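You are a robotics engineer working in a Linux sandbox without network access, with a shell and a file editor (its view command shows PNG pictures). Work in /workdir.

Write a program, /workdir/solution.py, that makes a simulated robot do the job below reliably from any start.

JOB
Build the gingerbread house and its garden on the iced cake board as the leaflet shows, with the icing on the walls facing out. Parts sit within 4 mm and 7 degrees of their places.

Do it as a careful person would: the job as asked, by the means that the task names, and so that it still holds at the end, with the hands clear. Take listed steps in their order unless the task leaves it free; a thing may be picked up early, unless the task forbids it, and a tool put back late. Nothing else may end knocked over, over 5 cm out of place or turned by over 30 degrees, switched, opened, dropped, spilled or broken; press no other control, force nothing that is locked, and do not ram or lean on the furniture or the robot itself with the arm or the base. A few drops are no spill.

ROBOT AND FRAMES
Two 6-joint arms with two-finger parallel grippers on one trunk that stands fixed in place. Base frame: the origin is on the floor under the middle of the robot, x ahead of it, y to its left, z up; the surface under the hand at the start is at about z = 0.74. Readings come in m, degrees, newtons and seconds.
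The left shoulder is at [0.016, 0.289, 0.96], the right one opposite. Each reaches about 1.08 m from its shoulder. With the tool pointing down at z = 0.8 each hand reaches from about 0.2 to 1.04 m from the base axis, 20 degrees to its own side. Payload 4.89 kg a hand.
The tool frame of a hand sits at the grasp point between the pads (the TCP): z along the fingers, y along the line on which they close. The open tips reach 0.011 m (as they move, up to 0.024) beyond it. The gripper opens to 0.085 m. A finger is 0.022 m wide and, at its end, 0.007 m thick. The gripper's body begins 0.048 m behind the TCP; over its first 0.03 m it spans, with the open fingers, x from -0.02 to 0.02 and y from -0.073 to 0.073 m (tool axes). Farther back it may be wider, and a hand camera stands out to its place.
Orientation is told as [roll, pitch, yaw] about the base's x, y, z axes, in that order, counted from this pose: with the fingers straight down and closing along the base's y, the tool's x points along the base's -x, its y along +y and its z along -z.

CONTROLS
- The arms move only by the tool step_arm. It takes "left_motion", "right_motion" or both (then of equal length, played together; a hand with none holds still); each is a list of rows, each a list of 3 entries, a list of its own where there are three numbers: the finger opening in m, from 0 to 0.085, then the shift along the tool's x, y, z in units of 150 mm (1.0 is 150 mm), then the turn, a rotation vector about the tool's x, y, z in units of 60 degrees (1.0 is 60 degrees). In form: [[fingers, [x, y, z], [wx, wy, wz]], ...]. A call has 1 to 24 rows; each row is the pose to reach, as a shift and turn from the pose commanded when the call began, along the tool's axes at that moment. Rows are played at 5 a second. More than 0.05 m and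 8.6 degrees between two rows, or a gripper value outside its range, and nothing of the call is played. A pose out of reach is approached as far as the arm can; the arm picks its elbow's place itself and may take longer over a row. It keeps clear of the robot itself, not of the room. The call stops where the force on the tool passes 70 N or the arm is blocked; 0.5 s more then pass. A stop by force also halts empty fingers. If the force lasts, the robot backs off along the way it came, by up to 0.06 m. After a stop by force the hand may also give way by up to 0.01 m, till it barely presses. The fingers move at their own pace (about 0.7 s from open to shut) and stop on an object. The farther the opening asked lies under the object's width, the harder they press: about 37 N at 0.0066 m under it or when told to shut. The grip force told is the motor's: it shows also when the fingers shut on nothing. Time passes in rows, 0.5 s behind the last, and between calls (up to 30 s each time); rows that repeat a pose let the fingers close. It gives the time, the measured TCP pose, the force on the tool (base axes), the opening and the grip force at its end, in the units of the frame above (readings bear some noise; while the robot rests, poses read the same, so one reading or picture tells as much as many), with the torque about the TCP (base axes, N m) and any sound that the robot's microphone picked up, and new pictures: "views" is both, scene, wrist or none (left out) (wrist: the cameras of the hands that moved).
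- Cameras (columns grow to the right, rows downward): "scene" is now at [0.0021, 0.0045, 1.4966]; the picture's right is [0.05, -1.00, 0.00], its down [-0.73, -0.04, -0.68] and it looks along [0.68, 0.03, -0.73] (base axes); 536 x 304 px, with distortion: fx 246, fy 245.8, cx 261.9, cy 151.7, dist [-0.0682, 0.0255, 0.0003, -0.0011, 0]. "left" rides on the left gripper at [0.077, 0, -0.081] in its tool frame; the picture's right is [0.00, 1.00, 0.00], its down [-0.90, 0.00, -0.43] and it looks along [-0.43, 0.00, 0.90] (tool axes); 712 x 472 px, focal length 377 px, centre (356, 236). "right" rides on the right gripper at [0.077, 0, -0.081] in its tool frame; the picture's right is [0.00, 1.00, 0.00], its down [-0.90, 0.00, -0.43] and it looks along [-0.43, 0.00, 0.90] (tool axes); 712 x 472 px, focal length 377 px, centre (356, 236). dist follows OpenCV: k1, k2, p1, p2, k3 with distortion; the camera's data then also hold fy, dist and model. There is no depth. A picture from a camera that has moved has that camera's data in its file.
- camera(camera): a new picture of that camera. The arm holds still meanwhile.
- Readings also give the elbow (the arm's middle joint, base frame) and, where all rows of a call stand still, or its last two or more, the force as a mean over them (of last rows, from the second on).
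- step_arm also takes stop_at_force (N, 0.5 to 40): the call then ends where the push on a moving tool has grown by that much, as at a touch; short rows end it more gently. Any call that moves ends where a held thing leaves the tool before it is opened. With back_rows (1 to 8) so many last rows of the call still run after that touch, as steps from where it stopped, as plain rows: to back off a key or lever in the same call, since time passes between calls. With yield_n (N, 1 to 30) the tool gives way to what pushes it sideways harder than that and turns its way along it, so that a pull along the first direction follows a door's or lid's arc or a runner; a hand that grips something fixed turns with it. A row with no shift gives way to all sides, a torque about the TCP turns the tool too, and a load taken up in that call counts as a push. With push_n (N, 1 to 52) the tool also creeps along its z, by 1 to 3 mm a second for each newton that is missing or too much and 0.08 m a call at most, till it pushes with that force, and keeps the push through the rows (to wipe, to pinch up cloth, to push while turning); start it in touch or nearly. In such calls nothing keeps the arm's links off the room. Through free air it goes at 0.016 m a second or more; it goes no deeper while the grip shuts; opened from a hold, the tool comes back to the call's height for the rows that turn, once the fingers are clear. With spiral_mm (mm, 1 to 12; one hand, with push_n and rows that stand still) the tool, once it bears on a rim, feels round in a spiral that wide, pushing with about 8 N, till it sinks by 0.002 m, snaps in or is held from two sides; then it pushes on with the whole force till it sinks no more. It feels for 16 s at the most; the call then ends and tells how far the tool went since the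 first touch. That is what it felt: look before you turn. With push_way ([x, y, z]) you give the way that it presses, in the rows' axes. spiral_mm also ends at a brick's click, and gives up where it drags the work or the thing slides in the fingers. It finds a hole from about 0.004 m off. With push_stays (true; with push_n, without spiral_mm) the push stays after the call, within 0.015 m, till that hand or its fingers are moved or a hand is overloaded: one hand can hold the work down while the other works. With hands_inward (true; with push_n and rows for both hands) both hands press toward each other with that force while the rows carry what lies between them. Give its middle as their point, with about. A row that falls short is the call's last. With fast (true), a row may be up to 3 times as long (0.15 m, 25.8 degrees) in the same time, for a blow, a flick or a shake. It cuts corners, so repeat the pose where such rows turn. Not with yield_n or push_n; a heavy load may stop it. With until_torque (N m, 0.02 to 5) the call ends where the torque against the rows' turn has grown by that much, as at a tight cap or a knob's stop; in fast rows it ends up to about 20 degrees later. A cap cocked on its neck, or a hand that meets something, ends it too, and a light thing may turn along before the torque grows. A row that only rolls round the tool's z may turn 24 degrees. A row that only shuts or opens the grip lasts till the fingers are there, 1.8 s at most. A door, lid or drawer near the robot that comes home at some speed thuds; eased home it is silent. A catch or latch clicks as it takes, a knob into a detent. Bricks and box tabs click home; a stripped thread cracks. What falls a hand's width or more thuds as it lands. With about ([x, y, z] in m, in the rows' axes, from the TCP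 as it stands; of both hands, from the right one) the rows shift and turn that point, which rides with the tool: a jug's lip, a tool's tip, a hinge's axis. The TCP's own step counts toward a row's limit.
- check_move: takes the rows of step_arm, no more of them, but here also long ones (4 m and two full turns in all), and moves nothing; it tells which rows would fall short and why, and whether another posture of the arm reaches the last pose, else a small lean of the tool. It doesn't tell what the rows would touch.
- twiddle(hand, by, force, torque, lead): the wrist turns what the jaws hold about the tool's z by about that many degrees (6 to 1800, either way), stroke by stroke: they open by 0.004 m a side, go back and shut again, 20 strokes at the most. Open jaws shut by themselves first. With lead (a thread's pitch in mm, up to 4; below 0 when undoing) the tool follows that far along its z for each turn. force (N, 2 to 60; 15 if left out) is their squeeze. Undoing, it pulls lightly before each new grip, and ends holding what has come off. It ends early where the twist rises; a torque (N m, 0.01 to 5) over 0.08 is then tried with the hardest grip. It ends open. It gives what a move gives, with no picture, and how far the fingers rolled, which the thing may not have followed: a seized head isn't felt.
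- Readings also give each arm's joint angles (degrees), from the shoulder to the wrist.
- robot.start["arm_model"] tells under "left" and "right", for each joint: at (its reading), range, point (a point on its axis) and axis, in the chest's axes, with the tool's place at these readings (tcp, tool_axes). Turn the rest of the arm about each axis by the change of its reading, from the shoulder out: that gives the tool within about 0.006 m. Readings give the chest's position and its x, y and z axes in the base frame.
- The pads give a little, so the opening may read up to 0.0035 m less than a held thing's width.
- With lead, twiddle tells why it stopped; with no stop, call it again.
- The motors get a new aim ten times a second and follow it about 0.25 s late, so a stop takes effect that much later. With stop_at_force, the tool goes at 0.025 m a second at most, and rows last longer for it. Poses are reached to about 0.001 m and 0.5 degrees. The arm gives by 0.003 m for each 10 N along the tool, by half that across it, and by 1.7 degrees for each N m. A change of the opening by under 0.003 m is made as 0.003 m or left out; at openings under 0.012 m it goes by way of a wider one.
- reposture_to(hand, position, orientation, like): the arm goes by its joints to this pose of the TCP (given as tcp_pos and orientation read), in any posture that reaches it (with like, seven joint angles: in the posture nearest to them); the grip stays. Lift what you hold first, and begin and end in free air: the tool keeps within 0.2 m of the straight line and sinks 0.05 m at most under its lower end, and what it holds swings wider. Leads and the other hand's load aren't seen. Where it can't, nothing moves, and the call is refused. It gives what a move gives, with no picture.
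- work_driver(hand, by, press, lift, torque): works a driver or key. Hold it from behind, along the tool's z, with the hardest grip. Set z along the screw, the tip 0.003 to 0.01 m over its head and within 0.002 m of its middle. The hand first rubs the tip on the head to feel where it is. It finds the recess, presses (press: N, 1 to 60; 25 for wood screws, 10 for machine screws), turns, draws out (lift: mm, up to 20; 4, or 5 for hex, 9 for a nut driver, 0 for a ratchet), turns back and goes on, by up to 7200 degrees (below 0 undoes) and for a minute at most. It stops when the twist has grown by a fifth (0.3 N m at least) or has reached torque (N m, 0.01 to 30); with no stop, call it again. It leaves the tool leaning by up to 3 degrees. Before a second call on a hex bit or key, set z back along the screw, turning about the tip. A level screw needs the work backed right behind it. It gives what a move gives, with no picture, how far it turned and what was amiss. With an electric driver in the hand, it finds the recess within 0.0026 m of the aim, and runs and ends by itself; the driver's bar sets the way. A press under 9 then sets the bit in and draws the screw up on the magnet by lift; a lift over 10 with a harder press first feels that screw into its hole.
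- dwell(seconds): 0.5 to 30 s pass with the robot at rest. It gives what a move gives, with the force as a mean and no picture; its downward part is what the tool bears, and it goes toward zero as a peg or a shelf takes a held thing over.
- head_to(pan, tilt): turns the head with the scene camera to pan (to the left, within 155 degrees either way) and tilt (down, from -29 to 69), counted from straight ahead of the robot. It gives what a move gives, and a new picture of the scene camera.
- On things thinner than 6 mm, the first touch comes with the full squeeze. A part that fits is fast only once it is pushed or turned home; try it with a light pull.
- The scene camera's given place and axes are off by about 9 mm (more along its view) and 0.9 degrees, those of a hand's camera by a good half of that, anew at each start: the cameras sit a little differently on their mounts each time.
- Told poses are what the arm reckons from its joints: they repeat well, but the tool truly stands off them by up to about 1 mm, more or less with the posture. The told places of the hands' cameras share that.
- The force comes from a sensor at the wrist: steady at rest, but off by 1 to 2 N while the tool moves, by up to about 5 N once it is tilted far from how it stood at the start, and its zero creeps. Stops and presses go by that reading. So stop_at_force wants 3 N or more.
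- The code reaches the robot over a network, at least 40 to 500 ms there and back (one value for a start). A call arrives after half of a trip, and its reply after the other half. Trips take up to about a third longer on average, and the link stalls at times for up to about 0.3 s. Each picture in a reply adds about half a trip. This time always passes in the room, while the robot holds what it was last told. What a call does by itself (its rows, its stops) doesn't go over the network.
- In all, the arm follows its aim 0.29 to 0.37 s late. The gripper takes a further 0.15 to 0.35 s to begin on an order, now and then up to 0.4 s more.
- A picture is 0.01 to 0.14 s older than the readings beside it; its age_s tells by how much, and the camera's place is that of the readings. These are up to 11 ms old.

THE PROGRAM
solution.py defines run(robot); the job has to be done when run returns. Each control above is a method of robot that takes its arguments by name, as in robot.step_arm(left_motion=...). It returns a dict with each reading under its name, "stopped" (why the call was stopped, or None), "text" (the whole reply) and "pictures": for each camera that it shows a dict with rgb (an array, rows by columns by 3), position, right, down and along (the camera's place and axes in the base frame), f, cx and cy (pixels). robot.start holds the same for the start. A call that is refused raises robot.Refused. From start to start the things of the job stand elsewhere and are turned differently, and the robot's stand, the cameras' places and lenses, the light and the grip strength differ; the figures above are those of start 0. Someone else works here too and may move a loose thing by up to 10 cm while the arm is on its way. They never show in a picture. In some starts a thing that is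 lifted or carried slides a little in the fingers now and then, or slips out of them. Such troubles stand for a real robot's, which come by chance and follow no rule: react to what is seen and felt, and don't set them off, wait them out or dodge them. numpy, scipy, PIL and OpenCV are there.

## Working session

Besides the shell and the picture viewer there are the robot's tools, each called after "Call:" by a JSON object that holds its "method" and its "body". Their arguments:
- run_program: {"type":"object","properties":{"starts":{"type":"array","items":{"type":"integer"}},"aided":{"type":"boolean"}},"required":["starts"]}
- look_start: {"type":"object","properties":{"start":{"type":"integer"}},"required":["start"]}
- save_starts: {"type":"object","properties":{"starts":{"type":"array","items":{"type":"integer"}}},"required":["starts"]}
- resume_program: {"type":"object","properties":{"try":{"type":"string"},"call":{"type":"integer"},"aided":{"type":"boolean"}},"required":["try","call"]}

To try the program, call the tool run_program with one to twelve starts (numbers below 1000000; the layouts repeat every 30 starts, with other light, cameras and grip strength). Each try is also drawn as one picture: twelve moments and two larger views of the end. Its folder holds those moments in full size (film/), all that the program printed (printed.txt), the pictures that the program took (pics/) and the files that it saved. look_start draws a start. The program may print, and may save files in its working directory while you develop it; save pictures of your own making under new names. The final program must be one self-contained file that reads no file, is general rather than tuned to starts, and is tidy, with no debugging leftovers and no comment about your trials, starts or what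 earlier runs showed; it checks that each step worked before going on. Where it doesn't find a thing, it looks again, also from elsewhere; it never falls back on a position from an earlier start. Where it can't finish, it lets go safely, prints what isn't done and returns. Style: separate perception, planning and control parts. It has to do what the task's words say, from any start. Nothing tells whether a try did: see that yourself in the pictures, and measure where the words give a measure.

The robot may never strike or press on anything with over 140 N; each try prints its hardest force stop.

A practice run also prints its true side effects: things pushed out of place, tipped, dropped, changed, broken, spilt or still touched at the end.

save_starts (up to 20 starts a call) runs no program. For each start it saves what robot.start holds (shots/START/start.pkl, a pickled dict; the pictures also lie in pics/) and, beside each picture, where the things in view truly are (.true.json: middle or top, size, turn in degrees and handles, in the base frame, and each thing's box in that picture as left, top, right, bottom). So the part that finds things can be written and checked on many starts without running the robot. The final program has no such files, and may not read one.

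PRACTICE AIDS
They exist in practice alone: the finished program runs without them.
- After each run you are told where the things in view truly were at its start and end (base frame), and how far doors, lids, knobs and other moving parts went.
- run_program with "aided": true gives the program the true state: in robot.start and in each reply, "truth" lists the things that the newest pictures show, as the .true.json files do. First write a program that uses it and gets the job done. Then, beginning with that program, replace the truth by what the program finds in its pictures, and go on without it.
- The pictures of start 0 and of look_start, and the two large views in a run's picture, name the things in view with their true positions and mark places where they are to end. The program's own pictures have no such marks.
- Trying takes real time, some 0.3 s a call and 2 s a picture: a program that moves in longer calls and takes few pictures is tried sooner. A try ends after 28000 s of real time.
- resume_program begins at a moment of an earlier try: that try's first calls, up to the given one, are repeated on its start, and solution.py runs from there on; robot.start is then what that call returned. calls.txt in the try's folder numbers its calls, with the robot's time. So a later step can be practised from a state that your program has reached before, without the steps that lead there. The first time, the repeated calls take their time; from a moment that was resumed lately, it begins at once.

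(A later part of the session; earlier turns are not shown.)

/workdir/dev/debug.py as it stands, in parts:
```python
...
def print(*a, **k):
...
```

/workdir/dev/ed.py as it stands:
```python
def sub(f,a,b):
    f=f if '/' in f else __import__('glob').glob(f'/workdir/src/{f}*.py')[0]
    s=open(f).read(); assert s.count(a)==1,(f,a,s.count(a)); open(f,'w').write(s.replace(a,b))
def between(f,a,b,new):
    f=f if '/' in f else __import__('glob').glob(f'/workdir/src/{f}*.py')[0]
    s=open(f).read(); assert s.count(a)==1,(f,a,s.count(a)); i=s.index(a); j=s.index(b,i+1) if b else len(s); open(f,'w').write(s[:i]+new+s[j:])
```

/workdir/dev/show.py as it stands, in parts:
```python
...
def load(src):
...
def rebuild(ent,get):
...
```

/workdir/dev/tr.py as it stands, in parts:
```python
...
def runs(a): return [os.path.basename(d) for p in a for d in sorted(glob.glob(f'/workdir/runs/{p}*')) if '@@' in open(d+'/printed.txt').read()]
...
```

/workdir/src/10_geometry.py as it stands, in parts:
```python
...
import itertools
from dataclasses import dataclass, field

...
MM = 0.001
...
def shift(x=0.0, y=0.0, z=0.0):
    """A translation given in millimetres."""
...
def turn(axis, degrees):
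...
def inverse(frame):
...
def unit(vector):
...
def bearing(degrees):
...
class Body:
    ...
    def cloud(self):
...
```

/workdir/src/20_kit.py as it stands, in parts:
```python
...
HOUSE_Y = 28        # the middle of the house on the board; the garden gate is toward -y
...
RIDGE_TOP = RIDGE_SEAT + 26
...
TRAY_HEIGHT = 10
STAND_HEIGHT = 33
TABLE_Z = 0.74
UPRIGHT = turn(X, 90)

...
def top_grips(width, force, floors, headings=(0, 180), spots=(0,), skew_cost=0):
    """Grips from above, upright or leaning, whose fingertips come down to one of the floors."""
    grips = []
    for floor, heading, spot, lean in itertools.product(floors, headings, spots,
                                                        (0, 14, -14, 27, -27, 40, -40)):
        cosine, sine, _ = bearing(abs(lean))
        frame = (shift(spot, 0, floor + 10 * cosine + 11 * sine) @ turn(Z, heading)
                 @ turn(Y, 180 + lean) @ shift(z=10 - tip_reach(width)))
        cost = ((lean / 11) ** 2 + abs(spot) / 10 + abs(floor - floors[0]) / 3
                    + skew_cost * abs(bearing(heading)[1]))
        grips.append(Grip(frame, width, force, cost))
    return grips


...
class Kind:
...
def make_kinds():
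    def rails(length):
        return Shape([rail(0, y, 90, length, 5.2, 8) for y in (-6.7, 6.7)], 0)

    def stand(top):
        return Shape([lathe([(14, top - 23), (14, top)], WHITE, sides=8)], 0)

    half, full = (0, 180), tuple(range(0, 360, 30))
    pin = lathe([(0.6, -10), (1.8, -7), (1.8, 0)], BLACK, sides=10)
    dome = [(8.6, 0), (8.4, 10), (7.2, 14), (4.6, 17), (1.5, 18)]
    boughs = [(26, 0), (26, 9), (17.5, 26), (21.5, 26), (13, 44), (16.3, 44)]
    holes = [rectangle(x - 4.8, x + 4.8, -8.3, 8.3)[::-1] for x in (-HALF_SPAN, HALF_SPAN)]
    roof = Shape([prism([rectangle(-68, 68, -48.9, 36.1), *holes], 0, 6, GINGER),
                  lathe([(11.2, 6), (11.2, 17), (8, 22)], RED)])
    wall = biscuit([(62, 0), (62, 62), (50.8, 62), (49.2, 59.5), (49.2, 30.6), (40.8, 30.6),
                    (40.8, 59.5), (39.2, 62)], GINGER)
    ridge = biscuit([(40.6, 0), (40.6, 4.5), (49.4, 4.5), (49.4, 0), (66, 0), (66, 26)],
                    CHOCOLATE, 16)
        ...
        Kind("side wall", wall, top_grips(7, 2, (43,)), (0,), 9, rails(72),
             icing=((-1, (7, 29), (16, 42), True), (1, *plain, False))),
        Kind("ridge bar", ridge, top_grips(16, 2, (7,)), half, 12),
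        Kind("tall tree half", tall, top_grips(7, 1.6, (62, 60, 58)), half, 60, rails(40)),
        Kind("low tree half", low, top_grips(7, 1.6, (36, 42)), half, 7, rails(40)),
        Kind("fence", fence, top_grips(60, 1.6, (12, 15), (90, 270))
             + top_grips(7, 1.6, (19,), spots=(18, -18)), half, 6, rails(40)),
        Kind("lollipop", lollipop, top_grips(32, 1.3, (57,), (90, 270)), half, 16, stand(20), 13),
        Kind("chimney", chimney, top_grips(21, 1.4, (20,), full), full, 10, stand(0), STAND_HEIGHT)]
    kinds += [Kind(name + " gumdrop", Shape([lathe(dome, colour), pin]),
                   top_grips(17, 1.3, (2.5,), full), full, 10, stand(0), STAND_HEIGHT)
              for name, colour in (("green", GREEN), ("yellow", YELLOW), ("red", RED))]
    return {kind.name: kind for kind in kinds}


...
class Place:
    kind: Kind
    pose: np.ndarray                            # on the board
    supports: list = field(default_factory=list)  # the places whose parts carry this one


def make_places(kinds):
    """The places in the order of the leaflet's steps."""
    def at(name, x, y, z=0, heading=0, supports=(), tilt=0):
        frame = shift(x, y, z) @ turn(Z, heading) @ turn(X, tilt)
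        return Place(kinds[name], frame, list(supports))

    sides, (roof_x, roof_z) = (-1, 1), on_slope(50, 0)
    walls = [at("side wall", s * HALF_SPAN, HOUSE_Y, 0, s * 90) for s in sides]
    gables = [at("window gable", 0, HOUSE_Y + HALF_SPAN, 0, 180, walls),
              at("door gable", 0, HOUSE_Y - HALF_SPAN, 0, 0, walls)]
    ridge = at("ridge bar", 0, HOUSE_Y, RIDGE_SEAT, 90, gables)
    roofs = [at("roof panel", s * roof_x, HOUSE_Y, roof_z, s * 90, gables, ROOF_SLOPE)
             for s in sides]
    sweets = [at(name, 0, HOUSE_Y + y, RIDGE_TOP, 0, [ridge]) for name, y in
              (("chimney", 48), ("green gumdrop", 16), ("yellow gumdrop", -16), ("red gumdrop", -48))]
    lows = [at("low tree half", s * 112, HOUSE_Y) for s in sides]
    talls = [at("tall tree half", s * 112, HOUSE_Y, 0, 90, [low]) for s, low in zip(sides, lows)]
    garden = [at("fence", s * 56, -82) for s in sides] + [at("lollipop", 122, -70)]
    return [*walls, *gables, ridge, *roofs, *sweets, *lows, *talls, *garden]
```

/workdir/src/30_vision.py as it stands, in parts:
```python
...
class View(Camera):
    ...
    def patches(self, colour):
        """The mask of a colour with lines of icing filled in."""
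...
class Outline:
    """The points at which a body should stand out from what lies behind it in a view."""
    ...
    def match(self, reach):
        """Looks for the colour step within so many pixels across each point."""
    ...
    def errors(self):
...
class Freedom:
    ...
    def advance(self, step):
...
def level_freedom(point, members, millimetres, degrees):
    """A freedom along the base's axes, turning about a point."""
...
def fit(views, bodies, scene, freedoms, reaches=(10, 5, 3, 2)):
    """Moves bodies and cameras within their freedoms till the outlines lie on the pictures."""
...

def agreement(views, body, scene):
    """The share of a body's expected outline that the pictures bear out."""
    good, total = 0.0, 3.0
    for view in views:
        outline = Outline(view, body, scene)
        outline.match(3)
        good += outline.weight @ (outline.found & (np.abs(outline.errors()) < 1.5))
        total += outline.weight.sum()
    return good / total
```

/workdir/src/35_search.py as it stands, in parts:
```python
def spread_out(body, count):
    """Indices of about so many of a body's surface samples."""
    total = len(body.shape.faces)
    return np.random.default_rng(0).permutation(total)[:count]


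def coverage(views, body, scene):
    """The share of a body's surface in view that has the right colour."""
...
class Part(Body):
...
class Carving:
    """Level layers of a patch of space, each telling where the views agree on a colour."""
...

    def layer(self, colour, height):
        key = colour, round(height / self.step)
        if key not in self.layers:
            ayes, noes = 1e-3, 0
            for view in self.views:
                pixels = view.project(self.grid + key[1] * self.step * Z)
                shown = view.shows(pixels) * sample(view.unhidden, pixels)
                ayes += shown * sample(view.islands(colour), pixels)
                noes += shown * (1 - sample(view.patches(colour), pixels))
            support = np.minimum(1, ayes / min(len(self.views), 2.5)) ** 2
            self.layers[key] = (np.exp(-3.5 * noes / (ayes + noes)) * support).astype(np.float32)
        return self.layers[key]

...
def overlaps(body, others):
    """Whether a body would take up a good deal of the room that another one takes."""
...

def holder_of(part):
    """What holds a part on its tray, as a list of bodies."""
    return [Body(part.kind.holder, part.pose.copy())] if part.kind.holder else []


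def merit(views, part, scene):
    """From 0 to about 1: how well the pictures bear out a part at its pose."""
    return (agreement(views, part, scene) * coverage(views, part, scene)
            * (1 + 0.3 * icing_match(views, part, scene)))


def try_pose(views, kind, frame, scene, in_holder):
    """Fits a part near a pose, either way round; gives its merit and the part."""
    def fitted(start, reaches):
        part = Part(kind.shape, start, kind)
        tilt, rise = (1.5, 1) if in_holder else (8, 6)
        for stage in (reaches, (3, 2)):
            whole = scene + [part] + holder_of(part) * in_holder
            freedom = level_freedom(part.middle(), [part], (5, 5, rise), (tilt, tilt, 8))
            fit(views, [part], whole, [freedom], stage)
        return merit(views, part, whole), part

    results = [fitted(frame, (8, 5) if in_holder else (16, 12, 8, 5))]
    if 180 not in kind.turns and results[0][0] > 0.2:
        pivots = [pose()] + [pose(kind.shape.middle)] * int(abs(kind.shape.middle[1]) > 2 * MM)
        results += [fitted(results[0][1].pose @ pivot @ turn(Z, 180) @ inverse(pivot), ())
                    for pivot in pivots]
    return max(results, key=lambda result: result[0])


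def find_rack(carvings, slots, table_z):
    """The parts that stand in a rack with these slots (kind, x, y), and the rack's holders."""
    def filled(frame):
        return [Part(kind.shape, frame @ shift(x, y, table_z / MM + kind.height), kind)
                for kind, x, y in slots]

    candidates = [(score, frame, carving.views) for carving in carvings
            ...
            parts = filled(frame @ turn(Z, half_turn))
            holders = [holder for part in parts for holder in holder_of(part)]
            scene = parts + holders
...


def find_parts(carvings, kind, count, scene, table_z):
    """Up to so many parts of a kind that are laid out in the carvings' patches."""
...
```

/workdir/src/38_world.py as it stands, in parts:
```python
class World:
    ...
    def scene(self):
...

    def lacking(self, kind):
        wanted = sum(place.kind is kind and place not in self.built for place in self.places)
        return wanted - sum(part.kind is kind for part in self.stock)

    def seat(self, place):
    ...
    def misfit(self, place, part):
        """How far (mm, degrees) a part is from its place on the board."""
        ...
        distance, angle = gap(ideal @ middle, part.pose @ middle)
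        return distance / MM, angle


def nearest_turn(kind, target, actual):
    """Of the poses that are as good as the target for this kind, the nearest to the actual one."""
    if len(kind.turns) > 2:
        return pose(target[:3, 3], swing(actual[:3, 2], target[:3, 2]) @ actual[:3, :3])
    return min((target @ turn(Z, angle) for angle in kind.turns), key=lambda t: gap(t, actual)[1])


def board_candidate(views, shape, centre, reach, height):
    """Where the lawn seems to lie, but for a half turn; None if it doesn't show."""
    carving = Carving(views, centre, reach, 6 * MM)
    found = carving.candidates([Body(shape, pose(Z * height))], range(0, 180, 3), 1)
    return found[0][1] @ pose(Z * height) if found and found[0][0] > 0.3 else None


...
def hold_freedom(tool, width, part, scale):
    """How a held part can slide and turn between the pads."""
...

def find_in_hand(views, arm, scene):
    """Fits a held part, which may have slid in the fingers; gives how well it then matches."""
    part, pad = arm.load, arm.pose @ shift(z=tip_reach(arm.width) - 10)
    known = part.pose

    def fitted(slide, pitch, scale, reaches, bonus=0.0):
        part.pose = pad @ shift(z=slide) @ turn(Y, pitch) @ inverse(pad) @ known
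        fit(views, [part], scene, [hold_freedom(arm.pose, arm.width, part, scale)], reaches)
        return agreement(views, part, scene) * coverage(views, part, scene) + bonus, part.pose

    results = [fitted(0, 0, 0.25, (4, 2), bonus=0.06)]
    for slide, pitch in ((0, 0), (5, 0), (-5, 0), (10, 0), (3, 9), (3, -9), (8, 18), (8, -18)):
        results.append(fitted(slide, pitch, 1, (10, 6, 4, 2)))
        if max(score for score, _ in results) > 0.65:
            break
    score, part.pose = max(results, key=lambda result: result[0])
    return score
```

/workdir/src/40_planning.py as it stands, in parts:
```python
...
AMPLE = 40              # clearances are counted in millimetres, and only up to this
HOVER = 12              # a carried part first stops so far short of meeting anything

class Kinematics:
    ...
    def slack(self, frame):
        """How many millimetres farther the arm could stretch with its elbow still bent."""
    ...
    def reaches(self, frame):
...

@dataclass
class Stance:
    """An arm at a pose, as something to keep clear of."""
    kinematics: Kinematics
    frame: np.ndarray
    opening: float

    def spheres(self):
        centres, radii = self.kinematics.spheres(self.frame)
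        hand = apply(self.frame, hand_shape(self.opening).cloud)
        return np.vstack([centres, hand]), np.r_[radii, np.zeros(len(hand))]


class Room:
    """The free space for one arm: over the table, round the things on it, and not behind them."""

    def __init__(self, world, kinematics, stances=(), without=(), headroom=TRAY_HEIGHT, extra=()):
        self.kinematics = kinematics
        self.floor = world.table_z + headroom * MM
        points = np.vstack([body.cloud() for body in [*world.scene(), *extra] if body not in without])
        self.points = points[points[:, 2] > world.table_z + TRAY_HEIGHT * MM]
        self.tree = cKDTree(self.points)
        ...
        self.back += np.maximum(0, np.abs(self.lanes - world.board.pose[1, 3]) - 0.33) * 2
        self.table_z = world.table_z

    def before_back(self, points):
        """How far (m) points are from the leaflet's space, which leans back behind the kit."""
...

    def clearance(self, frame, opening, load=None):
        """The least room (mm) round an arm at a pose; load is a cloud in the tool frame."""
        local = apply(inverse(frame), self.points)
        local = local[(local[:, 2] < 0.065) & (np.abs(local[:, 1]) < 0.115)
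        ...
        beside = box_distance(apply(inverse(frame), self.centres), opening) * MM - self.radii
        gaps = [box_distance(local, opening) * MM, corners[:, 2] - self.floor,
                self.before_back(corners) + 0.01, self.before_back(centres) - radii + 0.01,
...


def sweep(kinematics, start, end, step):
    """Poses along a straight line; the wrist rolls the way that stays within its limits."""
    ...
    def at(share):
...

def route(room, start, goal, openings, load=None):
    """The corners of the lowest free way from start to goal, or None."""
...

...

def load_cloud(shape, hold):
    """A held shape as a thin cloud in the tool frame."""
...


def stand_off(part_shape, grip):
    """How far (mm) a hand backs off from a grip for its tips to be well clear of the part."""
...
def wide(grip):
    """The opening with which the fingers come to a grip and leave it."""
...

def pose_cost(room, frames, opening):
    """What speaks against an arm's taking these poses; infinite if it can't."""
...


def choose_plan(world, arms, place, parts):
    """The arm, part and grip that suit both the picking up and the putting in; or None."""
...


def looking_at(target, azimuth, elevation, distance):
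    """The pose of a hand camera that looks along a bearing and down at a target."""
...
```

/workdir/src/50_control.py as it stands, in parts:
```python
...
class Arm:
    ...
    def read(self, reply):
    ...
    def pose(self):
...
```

```bash
cd /workdir && export OMP_NUM_THREADS=1 OPENBLAS_NUM_THREADS=1 && grep -v '^@@' runs/017_start118/printed.txt | grep -A18 'PLAN 8 ' | cut -c1-200; rm -f v/a.png; SC=4 CROP=100,100 COLS=4 python dev/show.py 017_start118 198 219 && cp v/a.png /tmp/b.png && RAW=1 SC=4 CROP=100,100 COLS=4 python dev/show.py 017_start118 198 219 && python -c "
import cv2,numpy as np
cv2.imwrite('v/a.png',np.vstack([cv2.imread('/tmp/b.png'),cv2.imread('v/a.png')])); print(cv2.imread('v/a.png').shape)"; cat dev/lib.py | head -50
```

```text
[185 415s c45] PLAN 8 green gumdrop right lean 0 at [ 0.  -0.  26.5] rolls 65 63 cost 6.2
[192 428s c45]    pick agr 0.91 cov 0.87 err [ 0.1 -0.1 -1.   0.  -0.2  0.1]
[193 430s c45]    fingers 15.85 16.8 1.3
[195 434s c45]    fingers 15.85 16.4 2.7
[198 441s c47]    rel [-1.3  0.7 21.5  3.4  6.5  0. ] slid [ 1.9 -0.1  1.   0.1 -7.5 -0. ] agr 0.81 0.50 cov 0.87 board 0.81 0.93 off 0.6 0.5
[200 444s c48]    rel [ 0.   0.3 21.7  0.1 -0.  -0. ] slid [ 1.7 -0.1  1.1  0.1 -7.4 -0. ] agr 0.77 0.71 cov 0.85 board 0.81 0.91 off 0.9 0.7
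[203 450s c48]    rel [-0.1 -0.   0.2  0.1 -0.1 -0. ] slid [ 1.9 -0.1  0.8  0.1 -7.4 -0. ] agr 0.78 0.61 cov 0.80 board 0.80 0.91 off 0.9 0.6
[206 455s c49]    rel [ 1.2 -0.4 -0.1  0.1  0.1 -0. ] slid [2.1 0.2] agr 0.80 0.73 cov 0.87 board 0.82 0.91 off 0.9 0.5
[206 455s c50] PLAN 9 yellow gumdrop right lean 0 at [ 0.  -0.  26.5] rolls 55 61 cost 6.2
[213 469s c51]    pick agr 0.91 cov 0.79 err [ 0.7  0.7  0.6 -0.1  0.  -0.2]
[214 471s c51]    fingers 15.85 16.8 1.1
[216 474s c51]    fingers 15.85 16.4 2.0
[219 481s c52]    rel [-2.  -0.4 21.8  3.8  6.3  0. ] slid [ 1.4  0.  -0.2 -0.  -7.5  0. ] agr 0.39 0.78 cov 0.90 board 0.95 0.94 off 0.6 0.5
[221 484s c53]    rel [-0.7  0.1 21.9  0.2  0.1 -0. ] slid [ 1.5 -0.  -0.2 -0.  -7.4  0. ] agr 0.56 0.65 cov 0.88 board 0.95 0.91 off 0.6 0.5
[226 492s c54]    rel [ 0.3  0.   1.5  0.1 -0.1  0. ] slid [ 2.  -0.1 -1.2 -0.  -7.4  0. ] agr 0.69 0.67 cov 0.90 board 0.94 0.90 off 0.6 0.5
[229 498s c55]    rel [ 0.7 -0.1  0.6  0.2 -1.8 -0. ] slid [2.3 1.8] agr 0.88 0.74 cov 0.92 board 0.94 0.94 off 0.7 0.8
[229 498s c56] PLAN 10 red gumdrop right lean 0 at [ 0.  -0.  26.5] rolls 70 58 cost 6.9
[235 511s c56]    pick agr 0.91 cov 0.82 err [ 0.2  0.3  0.1 -0.3 -0.1 -0.2]
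[236 512s c56]    fingers 15.85 16.8 1.5
measure green gumdrop ['198_left', '197_right']
measure yellow gumdrop ['219_left', '218_right']
measure green gumdrop ['198_left', '197_right']
measure yellow gumdrop ['219_left', '218_right']
(800, 1600, 3)
import glob,pickle,time
for f in sorted(glob.glob('/workdir/src/*.py')): exec(compile(open(f).read(),f,'exec'))
np.set_printoptions(precision=2,suppress=True,linewidth=160)
def draw(view,bodies,scene,sc=2,crop=None,reach=3):
    im=cv2.resize(np.clip(view.rgb[:,:,::-1]*170,0,255).astype(np.uint8),None,fx=sc,fy=sc,interpolation=cv2.INTER_CUBIC)
    for b in bodies:
        o=Outline(view,b,scene); o.match(reach); e=o.errors()
        for p,f,r in zip(o.pixels(),o.found,e):
            c=(255,0,255) if not f else (255,255,0) if abs(r)<0.7 else (0,255,255) if r>0 else (255,0,0)
            cv2.circle(im,tuple(np.round(((p+.5)*sc-.5)*16).astype(int)),20,c,-1,cv2.LINE_AA,4)
    if crop is not None:
        c,w,h=crop; c=np.clip(view.project(c),[w/2,h/2],view.size-[w/2,h/2]); x,y=((c-[w/2,h/2])*sc).astype(int); im=im[y:y+int(h*sc),x:x+int(w*sc)]
    return im
def pack(ims,cols):
    H=max(i.shape[0] for i in ims);W=max(i.shape[1] for i in ims)
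    ims=[cv2.copyMakeBorder(i,0,H-i.shape[0],0,W-i.shape[1],0) for i in ims]
    while len(ims)%cols: ims.append(np.zeros_like(ims[0]))
    return np.vstack([np.hstack(ims[i:i+cols]) for i in range(0,len(ims),cols)])
def six(T): return np.r_[T[:3,3]*1000,np.degrees(turn_vector(T[:3,:3]))]
import json
def told(o,h): return pose(o[h+'_tcp_pos'],Rotation.from_euler('xyz',o[h+'_orientation'],degrees=True).as_matrix()@np.diag([-1,1,-1]))
def true_layout(n,K,BS):
    T={}
    for f in glob.glob(f'/workdir/shots/{n%30}/pics/*.true.json'):
        for t in json.load(open(f))['things']: T[(t['name'],tuple(t['centre']))]=t
    g=lambda nm:[t for t in T.values() if t['name']==nm]
    P=lambda t,z:pose([*t['centre'][:2],z])@turn(Z,t['yaw'])
    board=Body(BS,P(g('iced cake board')[0],.748)); parts=[]
    def add(nm,F): parts.append(Part(K[nm].shape,F,K[nm]))
    for nm in('side wall','door gable','window gable'):
        for t in g(nm): add(nm,P(t,.75))
    for t in g('roof panel'): add('roof panel',P(t,.75)@shift(y=6.4))
    add('ridge bar',P(g('chocolate ridge bar')[0],.75)@turn(Z,90))
    F=P(g('wafer chimney')[0],.75)
    for nm,x,y,z in (('chimney',0,0,23),('yellow gumdrop',-50,0,23),('green gumdrop',50,0,23),('red gumdrop',100,0,23),('lollipop',150,0,3),('low tree half',-35,65,0),('low tree half',50,65,0),('tall tree half',-35,115,0),('tall tree half',50,115,0),('fence',135,65,0),('fence',135,115,0)): add(nm,F@shift(x,y,z))
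    return board,parts
def render(cam,bodies,sc=1):
    """z-buffer: returns colour id, body index, shade"""
    W,H=cam.size*sc; dep=np.zeros((H,W),np.float32); col=np.full((H,W),-1,np.int8); own=np.full((H,W),-1,np.int16); sh=np.ones((H,W),np.float32)
    f=cam.focal*sc; c=(cam.centre+.5)*sc-.5; U=((np.arange(W)-c[0])/f).astype(np.float32); Vv=((np.arange(H)-c[1])/f).astype(np.float32)
    for i,b in enumerate(bodies):
        T=inverse(cam.pose)@b.pose
        for s in b.shape.solids:
            L=apply(T,s.vertices)
            if L[:,2].min()<.01: continue
            F=L[:,:2]/L[:,2:]*f+c
            if F[:,0].max()<0 or F[:,1].max()<0 or F[:,0].min()>W or F[:,1].min()>H: continue
            Nn=s.normal@T[:3,:3].T; d=np.sum(Nn*apply(T,s.anchor),1); up=s.normal@b.pose[2,:3]
            if not hasattr(s,'lps'):
                s.lps=[]
```

View /workdir/v/a.png

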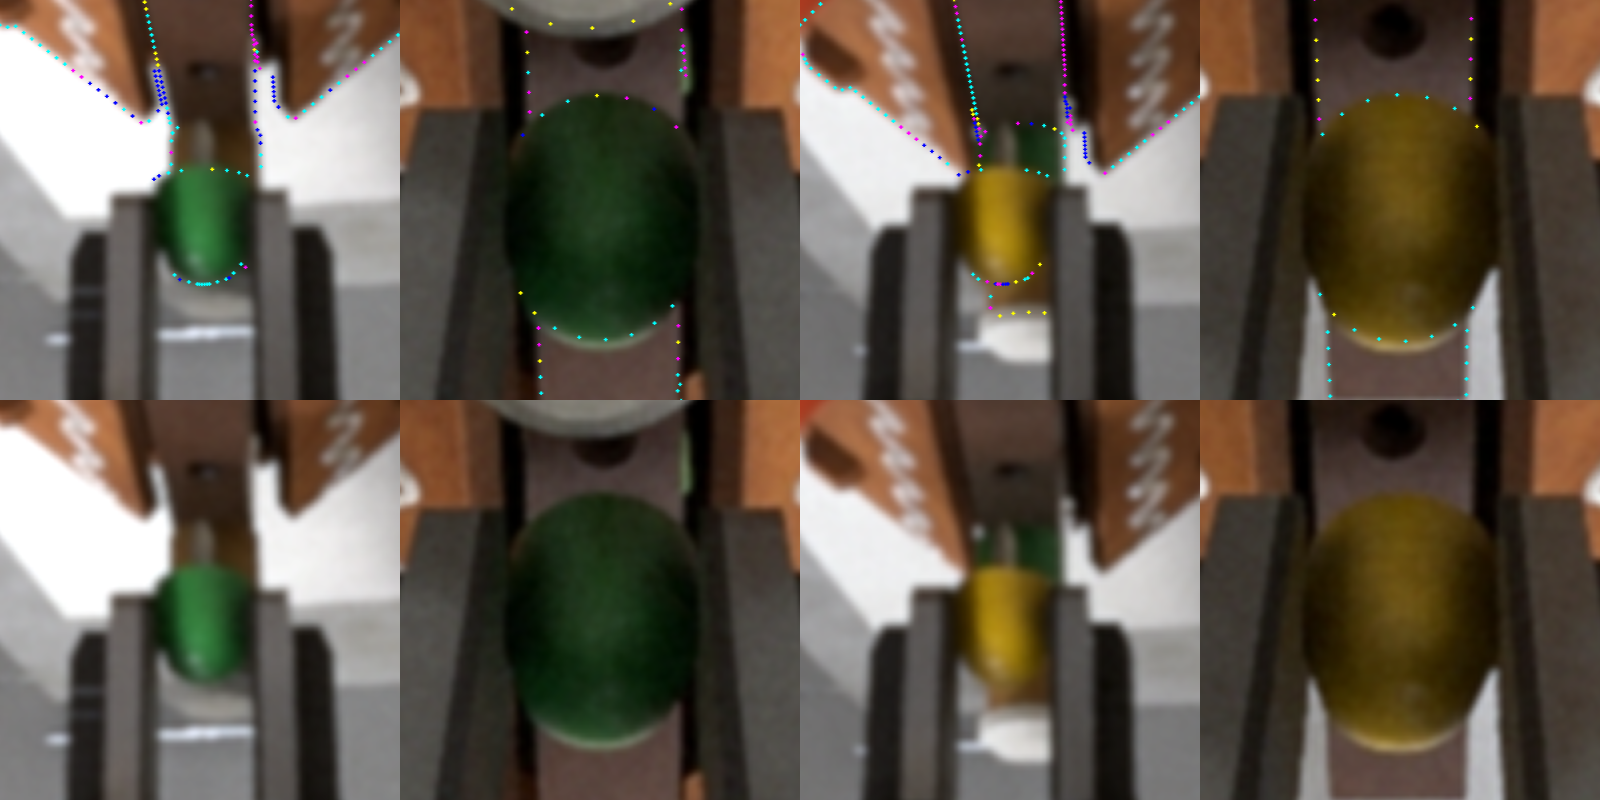

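```bash
cd /workdir && cp -r src old/src_017 && cat > /tmp/e.py <<'E'
exec(open('dev/ed.py').read())
# kit
sub('20','''        cost = ((lean / 11) ** 2 + abs(spot) / 10 + abs(floor - floors[0]) / 3
                    + skew_cost * abs(bearing(heading)[1]))''','''        cost = ((lean / 11) ** 2 + abs(spot) / 10 + abs(floor - floors[0]) / 3
                + skew_cost * abs(bearing(heading)[1]))''')
sub('20','''    half, full = (0, 180), tuple(range(0, 360, 30))
''','''    half, full = (0, 180), tuple(range(0, 360, 30))
    flats = tuple(range(15, 360, 30))   # the sweets have twelve sides
''')
sub('20','''        Kind("chimney", chimney, top_grips(21, 1.4, (20,), full), full, 10, stand(0), STAND_HEIGHT)]''',
'''        Kind("chimney", chimney, top_grips(21, 1.4, (20,), flats), full, 10, stand(0),
             STAND_HEIGHT)]''')
sub('20','top_grips(17, 1.3, (2.5,), full)','top_grips(17, 1.3, (2.5,), flats)')
sub('20','''    sweets = [at(name, 0, HOUSE_Y + y, RIDGE_TOP, 0, [ridge]) for name, y in
              (("chimney", 48), ("green gumdrop", 16), ("yellow gumdrop", -16), ("red gumdrop", -48))]''',
'''    holes = {"chimney": 48, "green gumdrop": 16, "yellow gumdrop": -16, "red gumdrop": -48}
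    sweets = [at(name, 0, HOUSE_Y + y, RIDGE_TOP, 15, [ridge]) for name, y in holes.items()]''')
sub('20','''    pose: np.ndarray                            # on the board
    supports: list = field(default_factory=list)  # the places whose parts carry this one''','''    pose: np.ndarray    # on the board
    supports: list      # the places whose parts carry this one''')
sub('10','from dataclasses import dataclass, field','from dataclasses import dataclass')
# vision
between('30','def agreement(','def spread_out','''def agreement(views, bodies, scene):
    """The share of the bodies' expected outlines that the pictures bear out."""
    good, total = 0.0, 3.0
    for view, body in itertools.product(views, bodies):
        outline = Outline(view, body, scene)
        outline.match(3)
        good += outline.weight @ (outline.found & (np.abs(outline.errors()) < 1.5))
        total += outline.weight.sum()
    return good / total


''')
sub('35','agreement(views, part, scene)','agreement(views, [part], scene)')
between('35','def holder_of(','def merit(','')
between('35','def try_pose(','def find_rack(','''def try_pose(views, kind, frame, scene, exact):
    """Fits a part near a rough or exact pose, either way round; gives its merit and the part."""
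    def fitted(start, reaches):
        part = Part(kind.shape, start, kind)
        tilt, rise = (2, 1) if exact else (8, 6)
        for stage in (reaches, (3, 2)):
            freedom = level_freedom(part.middle(), [part], (5, 5, rise), (tilt, tilt, 8))
            fit(views, [part], scene + [part], [freedom], stage)
        return merit(views, part, scene + [part]), part

    results = [fitted(frame, (8, 5) if exact else (16, 12, 8, 5))]
    if 180 not in kind.turns and results[0][0] > 0.2:
        pivots = [pose()] + [pose(kind.shape.middle)] * int(abs(kind.shape.middle[1]) > 2 * MM)
        results += [fitted(results[0][1].pose @ pivot @ turn(Z, 180) @ inverse(pivot), ())
                    for pivot in pivots]
    return max(results, key=lambda result: result[0])


''')
sub('35','holders = [holder for part in parts for holder in holder_of(part)]','holders = [Body(part.kind.holder, part.pose) for part in parts]')
between('35','def find_parts(',None,'''def find_parts(carvings, kind, count, scene, table_z, hints):
    """Up to so many parts of a kind, at the hinted poses or elsewhere in the carvings' patches."""
    parts = [body for body in scene if isinstance(body, Part)]
    tried = [try_pose(carving.views, kind, frame, scene, exact)
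             for carving, frame, exact in itertools.product(carvings, hints, (True, False))
             if carving.covers(frame[:3, 3]) and not overlaps(Body(kind.shape, frame), parts)]
    headings = [0] if len(kind.turns) > 2 else range(0, 180, 6)
    rest = pose(Z * (table_z + kind.height * MM) - kind.shape.middle * (1, 1, 0))
    candidates = [(score, frame @ rest, carving.views) for carving in carvings
                  for score, frame in carving.candidates([Body(kind.shape, rest)], headings, 24)]
    limit = len(tried) + 12
    for _, frame, views in sorted(candidates, key=lambda candidate: -candidate[0]):
        sure = distinct([part for score, part in tried if score > 0.68], parts)
        if len(tried) >= limit or len(sure) >= count and len(tried) > count:
            break
        if not overlaps(Body(kind.shape, frame), parts + sure):
            tried.append(try_pose(views, kind, frame, scene, kind.holder is not None))
    tried.sort(key=lambda pair: -pair[0])
    return distinct([part for score, part in tried if score > 0.45], parts)[:count]
''')
sub('35','def merit(','''def distinct(parts, known):
    """The parts that overlap neither a known one nor one before them."""
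    result = []
    for part in parts:
        if not overlaps(part, known + result):
            result.append(part)
    return result


def merit(''')
sub('35','''    def layer(self, colour, height):''','''    def covers(self, point):
        return np.all((point[:2] > self.grid[0, 0, :2]) & (point[:2] < self.grid[-1, -1, :2]))

    def layer(self, colour, height):''')
# world
between('38','def find_in_hand(',None,'''def find_in_hand(views, arm, scene):
    """Fits a held part, which may have slid in the fingers; gives how well it then matches."""
    part, known = arm.load, arm.load.pose

    def fitted(slide, pitch, scale, reaches, bonus=0.0):
        part.pose, freedom = known, hold_freedom(arm.pose, arm.width, part, scale)
        freedom.advance(np.array([0, 0, slide * MM, 0, np.radians(pitch), 0]) / freedom.spread)
        fit(views, [part], scene, [freedom], reaches)
        return agreement(views, [part], scene) * coverage(views, part, scene) + bonus, part.pose

    results = [fitted(0, 0, 0.25, (4, 2), bonus=0.06)]
    for slide, pitch in ((0, 0), (5, 0), (-5, 0), (10, 0), (3, 9), (3, -9), (8, 18), (8, -18)):
        results.append(fitted(slide, pitch, 1, (10, 6, 4, 2)))
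        if max(score for score, _ in results) > 0.65:
            break
    score, part.pose = max(results, key=lambda result: result[0])
    return score
''')
sub('38','''        return distance / MM, angle
''','''        return distance / MM, angle

    def fits(self, place, part):
        distance, angle = self.misfit(place, part)
        return distance < TOLERANCE[0] and angle < TOLERANCE[1]

    def build_in(self, place, part):
        self.stock.remove(part)
        self.built[place] = part
''')
sub('20','TABLE_Z = 0.74\n','TOLERANCE = 4, 7    # millimetres and degrees that a part may be off its place\nTABLE_Z = 0.74\n')
sub('38','''    carving = Carving(views, centre, reach, 6 * MM)
''','''    if not views:
        return None
    carving = Carving(views, centre, reach, 6 * MM)
''')
# planning
sub('40','''HOVER = 12 ''','''HEADROOM = 125          # over the table, where it isn't known what stands on it
HOVER = 12 ''')
sub('40','''stances=(), without=(), headroom=TRAY_HEIGHT, extra=()):
        self.kinematics = kinematics
        self.floor = world.table_z + headroom * MM
        points = np.vstack([body.cloud() for body in [*world.scene(), *extra] if body not in without])
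''','''stances=(), without=(), extra=()):
        self.kinematics, self.table_z = kinematics, world.table_z
        bodies = [body for body in [*world.scene(), *extra] if body not in without]
        points = np.vstack([body.cloud() for body in bodies])
''')
sub('40','''        self.table_z = world.table_z

''','\n')
sub('40','''load=None):
        """The least room (mm) round an arm at a pose; load is a cloud in the tool frame."""
''','''load=None, headroom=TRAY_HEIGHT):
        """The least room (mm) round an arm at a pose; load is a cloud in the tool frame."""
        floor = self.table_z + headroom * MM
''')
s=open('src/40_planning.py').read().replace('- self.floor','- floor'); open('src/40_planning.py','w').write(s)
between('40','def route(','def load_cloud','''def route(room, start, goal, openings, load, headroom):
    """The corners of the lowest free way up from start, across and down to goal; or None."""
    kinematics = room.kinematics
    ends = [(frame[:2, 3], min(3, 0.7 * room.clearance(frame, opening, load) - 1))
            for frame, opening in zip((start, goal), openings)]

    def free(a, b):
        frames = sweep(kinematics, a, b, 22)
        opening = openings[1] if b is goal else max(openings)
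        floor = TRAY_HEIGHT if a is start else headroom
        for frame in frames[1::2] + frames[::2]:
            wanted = min(18, *(least + 250 * np.linalg.norm(frame[:2, 3] - place)
                               for place, least in ends))
            if not kinematics.reaches(frame) or room.clearance(frame, opening, load, floor) < wanted:
                return False
        return True

    def above(frame, height):
        frame = pose(Z * max(0, height - frame[2, 3])) @ frame
        inward = unit((kinematics.base - frame[:3, 3]) * (1, 1, 0))
        return pose(inward * 1.3 * MM * max(0, 4 - kinematics.slack(frame))) @ frame

    lowest = min(start[2, 3], goal[2, 3])
    highest = max(start[2, 3], goal[2, 3], room.table_z + headroom * MM + 0.2)
    for inward in (0, 0.1, 0.2):
        for height in np.arange(lowest, highest + 0.13, 0.025):
            up, over = above(start, height), above(goal, height)
            across = sweep(kinematics, up, over, 22)
            middle = [pose(-inward * X) @ across[len(across) // 2]] * (inward > 0)
            corners = [start, up, *middle, over, goal]
            legs = [(a, b) for a, b in zip(corners, corners[1:]) if np.any(a != b)]
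            if all(free(a, b) for a, b in legs):
                return [b for _, b in legs]
    return None


''')
between('40','@dataclass\nclass Plan:','def pose_cost','''@dataclass
class Plan:
    arm: object
    part: Part
    origin: np.ndarray  # the part's pose before it is picked up
    grip: Grip
    place: Place
    turn: float         # which of the equal poses at the place the part is to take
    cost: float
    watched: bool = False


''')
between('40','def choose_plan(','def looking_at','''def choose_plan(world, arms, place, failures):
    """The arm, part and grip that suit both the picking up and the putting in; or None."""
    best, seat, kind = None, world.seat(place), place.kind
    for arm, part in itertools.product(arms, world.spares(kind)):
        room, roll = Room(world, arm.kinematics, without=[part]), arm.kinematics.roll
        detour = (6 * np.linalg.norm((part.middle() - arm.kinematics.base) * (0.3, 1, 0))
                  + 6 * np.linalg.norm(part.middle() - seat[:3, 3]))
        for grip in sorted(kind.grips, key=lambda grip: grip.cost):
            fixed = detour + grip.cost + 4 * failures.count((arm, grip))
            bound = (best.cost if best else np.inf) - fixed
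            if bound <= 0:
                continue
            back, pick = shift(z=-stand_off(kind.shape, grip)), part.pose @ grip.frame
            picking = pose_cost(room, [pick, pick @ back, shift(z=40) @ pick], wide(grip))
            for angle in kind.turns if picking < bound else ():
                put, hover = (seat @ shift(z=height) @ turn(Z, angle) @ grip.frame
                              for height in (0, kind.entry + HOVER))
                cost = picking + abs(roll(pick) - roll(put)) / 200
                if cost < bound:
                    cost += pose_cost(room, [put, put @ back, hover], wide(grip))
                if cost < bound:
                    best, bound = Plan(arm, part, part.pose, grip, place, angle, cost + fixed), cost
    return best


''')
sub('38','''    def lacking(self, kind):
        wanted = sum(place.kind is kind and place not in self.built for place in self.places)
        return wanted - sum(part.kind is kind for part in self.stock)
''','''    def spares(self, kind):
        return [part for part in self.stock if part.kind is kind]

    def vacant(self):
        return [place for place in self.places if place not in self.built]

    def lacking(self, kind):
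        """How many parts of a kind have yet to be found."""
        return sum(place.kind is kind for place in self.vacant()) - len(self.spares(kind))
''')
E
python /tmp/e.py && cat > /tmp/a.py <<'E'
import sys; sys.argv=sys.argv[:1]; __name__='x'
exec(open('/workdir/dev/tr.py').read())
A=[];C=[]
for r in runs(['016_start10','017_start11']):
    log,SN,get=load(r)
    for ent in SN:
        if not ent[0].startswith('measure'): continue
        views,board,ps,hs=rebuild(ent,get); sc=[board]+ps+hs; site=[board]+[p for p in ps if p.state=='built']
        held=[p for p in ps if p.state=='held']
        if not held: continue
        own=min(views,key=lambda v:np.linalg.norm(v.pose[:3,3]-held[0].middle())); w=[v for v in views if v is not own]
        A.append((agreement(w,site,sc),agreement(views,site,sc),r,w[0].tag,ent[0]))
        C.append((coverage([own],held[0],sc),agreement(views,held,sc)*coverage(views,held[0],sc),r,own.tag,ent[0]))
f=lambda L:[print([round(x,2) if isinstance(x,float) else x for x in map(lambda x:float(x) if not isinstance(x,str) else x,a)]) for a in L]
f(sorted(A)[:4]); print(); f(sorted(C)[:4]); print(); f(sorted(C,key=lambda c:c[1])[:6]); print(len(A))
E
export OMP_NUM_THREADS=1 OPENBLAS_NUM_THREADS=1; time python /tmp/a.py
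```

```text
234 step_arm {'right_motion': (31.0, array([0.3, 0.4, 0.1]), 2), 'stop_at_force': 5} [0.0313, 0.1, None, None, 470.1]
235 step_arm {'right_motion': (15.85, array([0., 0., 0.]), 2)} [0.0185, 2.3, 'stopped in row 2 (right hand): the held thing left the tool; the commanded pose is now the measured one', None, 472.2]
236 step_arm {'right_motion': (15.85, array([ -0.3,   0.9, -40. ]), 9)} [0.0155, 0.4, None, None, 474.8]
237 step_arm {'right_motion': (15.85, array([316.4, 180.2, -66.9]), 13), 'views': 'wrist'} [0.0155, 0.9, None, None, 478.2]
238 camera {'camera': 'left'} [None, None, None, None, None]
239 step_arm {'right_motion': (15.85, array([-1.3, -0.1,  9.9]), 4), 'stop_at_force': 4} [0.0155, 0.7, None, None, 480.8]
240 step_arm {'right_motion': (15.85, array([0.4, 0.1, 0.5]), 2), 'stop_at_force': 4} [0.0155, 0.6, None, None, 482.0]
241 step_arm {'right_motion': (15.85, array([ 0.6,  0.2, -0.4]), 2), 'stop_at_force': 4} [0.0155, 0.4, None, None, 483.1]
242 step_arm {'right_motion': (15.85, array([-0.9, -0.8, 13.9]), 10), 'stop_at_force': 3.5, 'views': 'wrist'} [0.0155, 0.4, None, None, 485.9]
243 camera {'camera': 'left'} [None, None, None, None, None]
244 step_arm {'right_motion': (27.0, array([0., 0., 0.]), 2)} [0.0265, 0.0, None, None, 488.6]
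017_start116 235 15.85 [0. 0. 0.] 0.0185 2.3 next 0.0155 0.4
stopped in row 2 (right hand): the held thing left the tool; the commanded pose is now the measured one Counter({'crash': 1})Traceback (most recent call last):
  File "/tmp/e.py", line 23, in <module>
    between('30','def agreement(','def spread_out','''def agreement(views, bodies, scene):
    ~~~~~~~^^^^^^^^^^^^^^^^^^^^^^^^^^^^^^^^^^^^^^^^^^^^^^^^^^^^^^^^^^^^^^^^^^^^^^^^^^^^^^^
        """The share of the bodies' expected outlines that the pictures bear out."""
        ^^^^^^^^^^^^^^^^^^^^^^^^^^^^^^^^^^^^^^^^^^^^^^^^^^^^^^^^^^^^^^^^^^^^^^^^^^^^
    ...<8 lines>...
    
    
    ''')
    ^^^^
  File "<string>", line 6, in between
ValueError: substring not found

real	0m2.869s
user	0m2.509s
sys	0m0.136s
```

```bash
cd /workdir && rm -r src && cp -r old/src_017 src && sed -i "s/between('30','def agreement(','def spread_out',/between('30','def agreement(',None,/" /tmp/e.py && tail -5 src/30_vision.py && head -3 src/35_search.py && python /tmp/e.py && cat > /tmp/b.py <<'E'
import sys; sys.argv=sys.argv[:1]; __name__='x'
exec(open('/workdir/dev/tr.py').read())
A=[];C=[]
for r in runs(['016_start10','017_start11']):
    log,SN,get=load(r)
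    for ent in SN:
        if not ent[0].startswith('measure'): continue
        views,board,ps,hs=rebuild(ent,get); sc=[board]+ps+hs; site=[board]+[p for p in ps if p.state=='built']
        held=[p for p in ps if p.state=='held']
        if not held: continue
        own=min(views,key=lambda v:np.linalg.norm(v.pose[:3,3]-held[0].middle())); w=[v for v in views if v is not own]
        A.append((agreement(w,site,sc),agreement(views,site,sc),r,w[0].tag,ent[0]))
        C.append((coverage([own],held[0],sc),agreement(views,held,sc)*coverage(views,held[0],sc),r,own.tag,ent[0]))
f=lambda L:[print([round(x,2) if isinstance(x,float) else x for x in map(lambda x:float(x) if not isinstance(x,str) else x,a)]) for a in L]
f(sorted(A)[:4]); print(); f(sorted(C)[:4]); print(); f(sorted(C,key=lambda c:c[1])[:6]); print(len(A))
E
export OMP_NUM_THREADS=1 OPENBLAS_NUM_THREADS=1; time python /tmp/b.py
```

```text
        good += outline.weight @ (outline.found & (np.abs(outline.errors()) < 1.5))
        total += outline.weight.sum()
    return good / total


def spread_out(body, count):
    """Indices of about so many of a body's surface samples."""
    total = len(body.shape.faces)
[0.72, 0.79, '017_start119', '317_left', 'measure tall tree half']
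[0.73, 0.83, '017_start118', '198_left', 'measure green gumdrop']
[0.73, 0.78, '017_start119', '312_left', 'measure tall tree half']
[0.73, 0.81, '017_start118', '200_left', 'measure green gumdrop']

[0.51, 0.4, '017_start118', '379_right', 'measure lollipop']
[0.59, 0.53, '016_start104', '356_right', 'measure lollipop']
[0.72, 0.55, '017_start117', '370_right', 'measure lollipop']
[0.79, 0.62, '017_start118', '202_right', 'measure green gumdrop']

[0.8, 0.35, '017_start119', '164_left', 'measure roof panel']
[0.97, 0.38, '017_start118', '141_right', 'measure roof panel']
[0.51, 0.4, '017_start118', '379_right', 'measure lollipop']
[0.98, 0.41, '017_start118', '158_left', 'measure roof panel']
[0.89, 0.42, '017_start116', '166_right', 'measure roof panel']
[0.98, 0.42, '017_start116', '146_left', 'measure roof panel']
291
real	1m21.873s
user	1m9.930s
sys	0m1.056s
```

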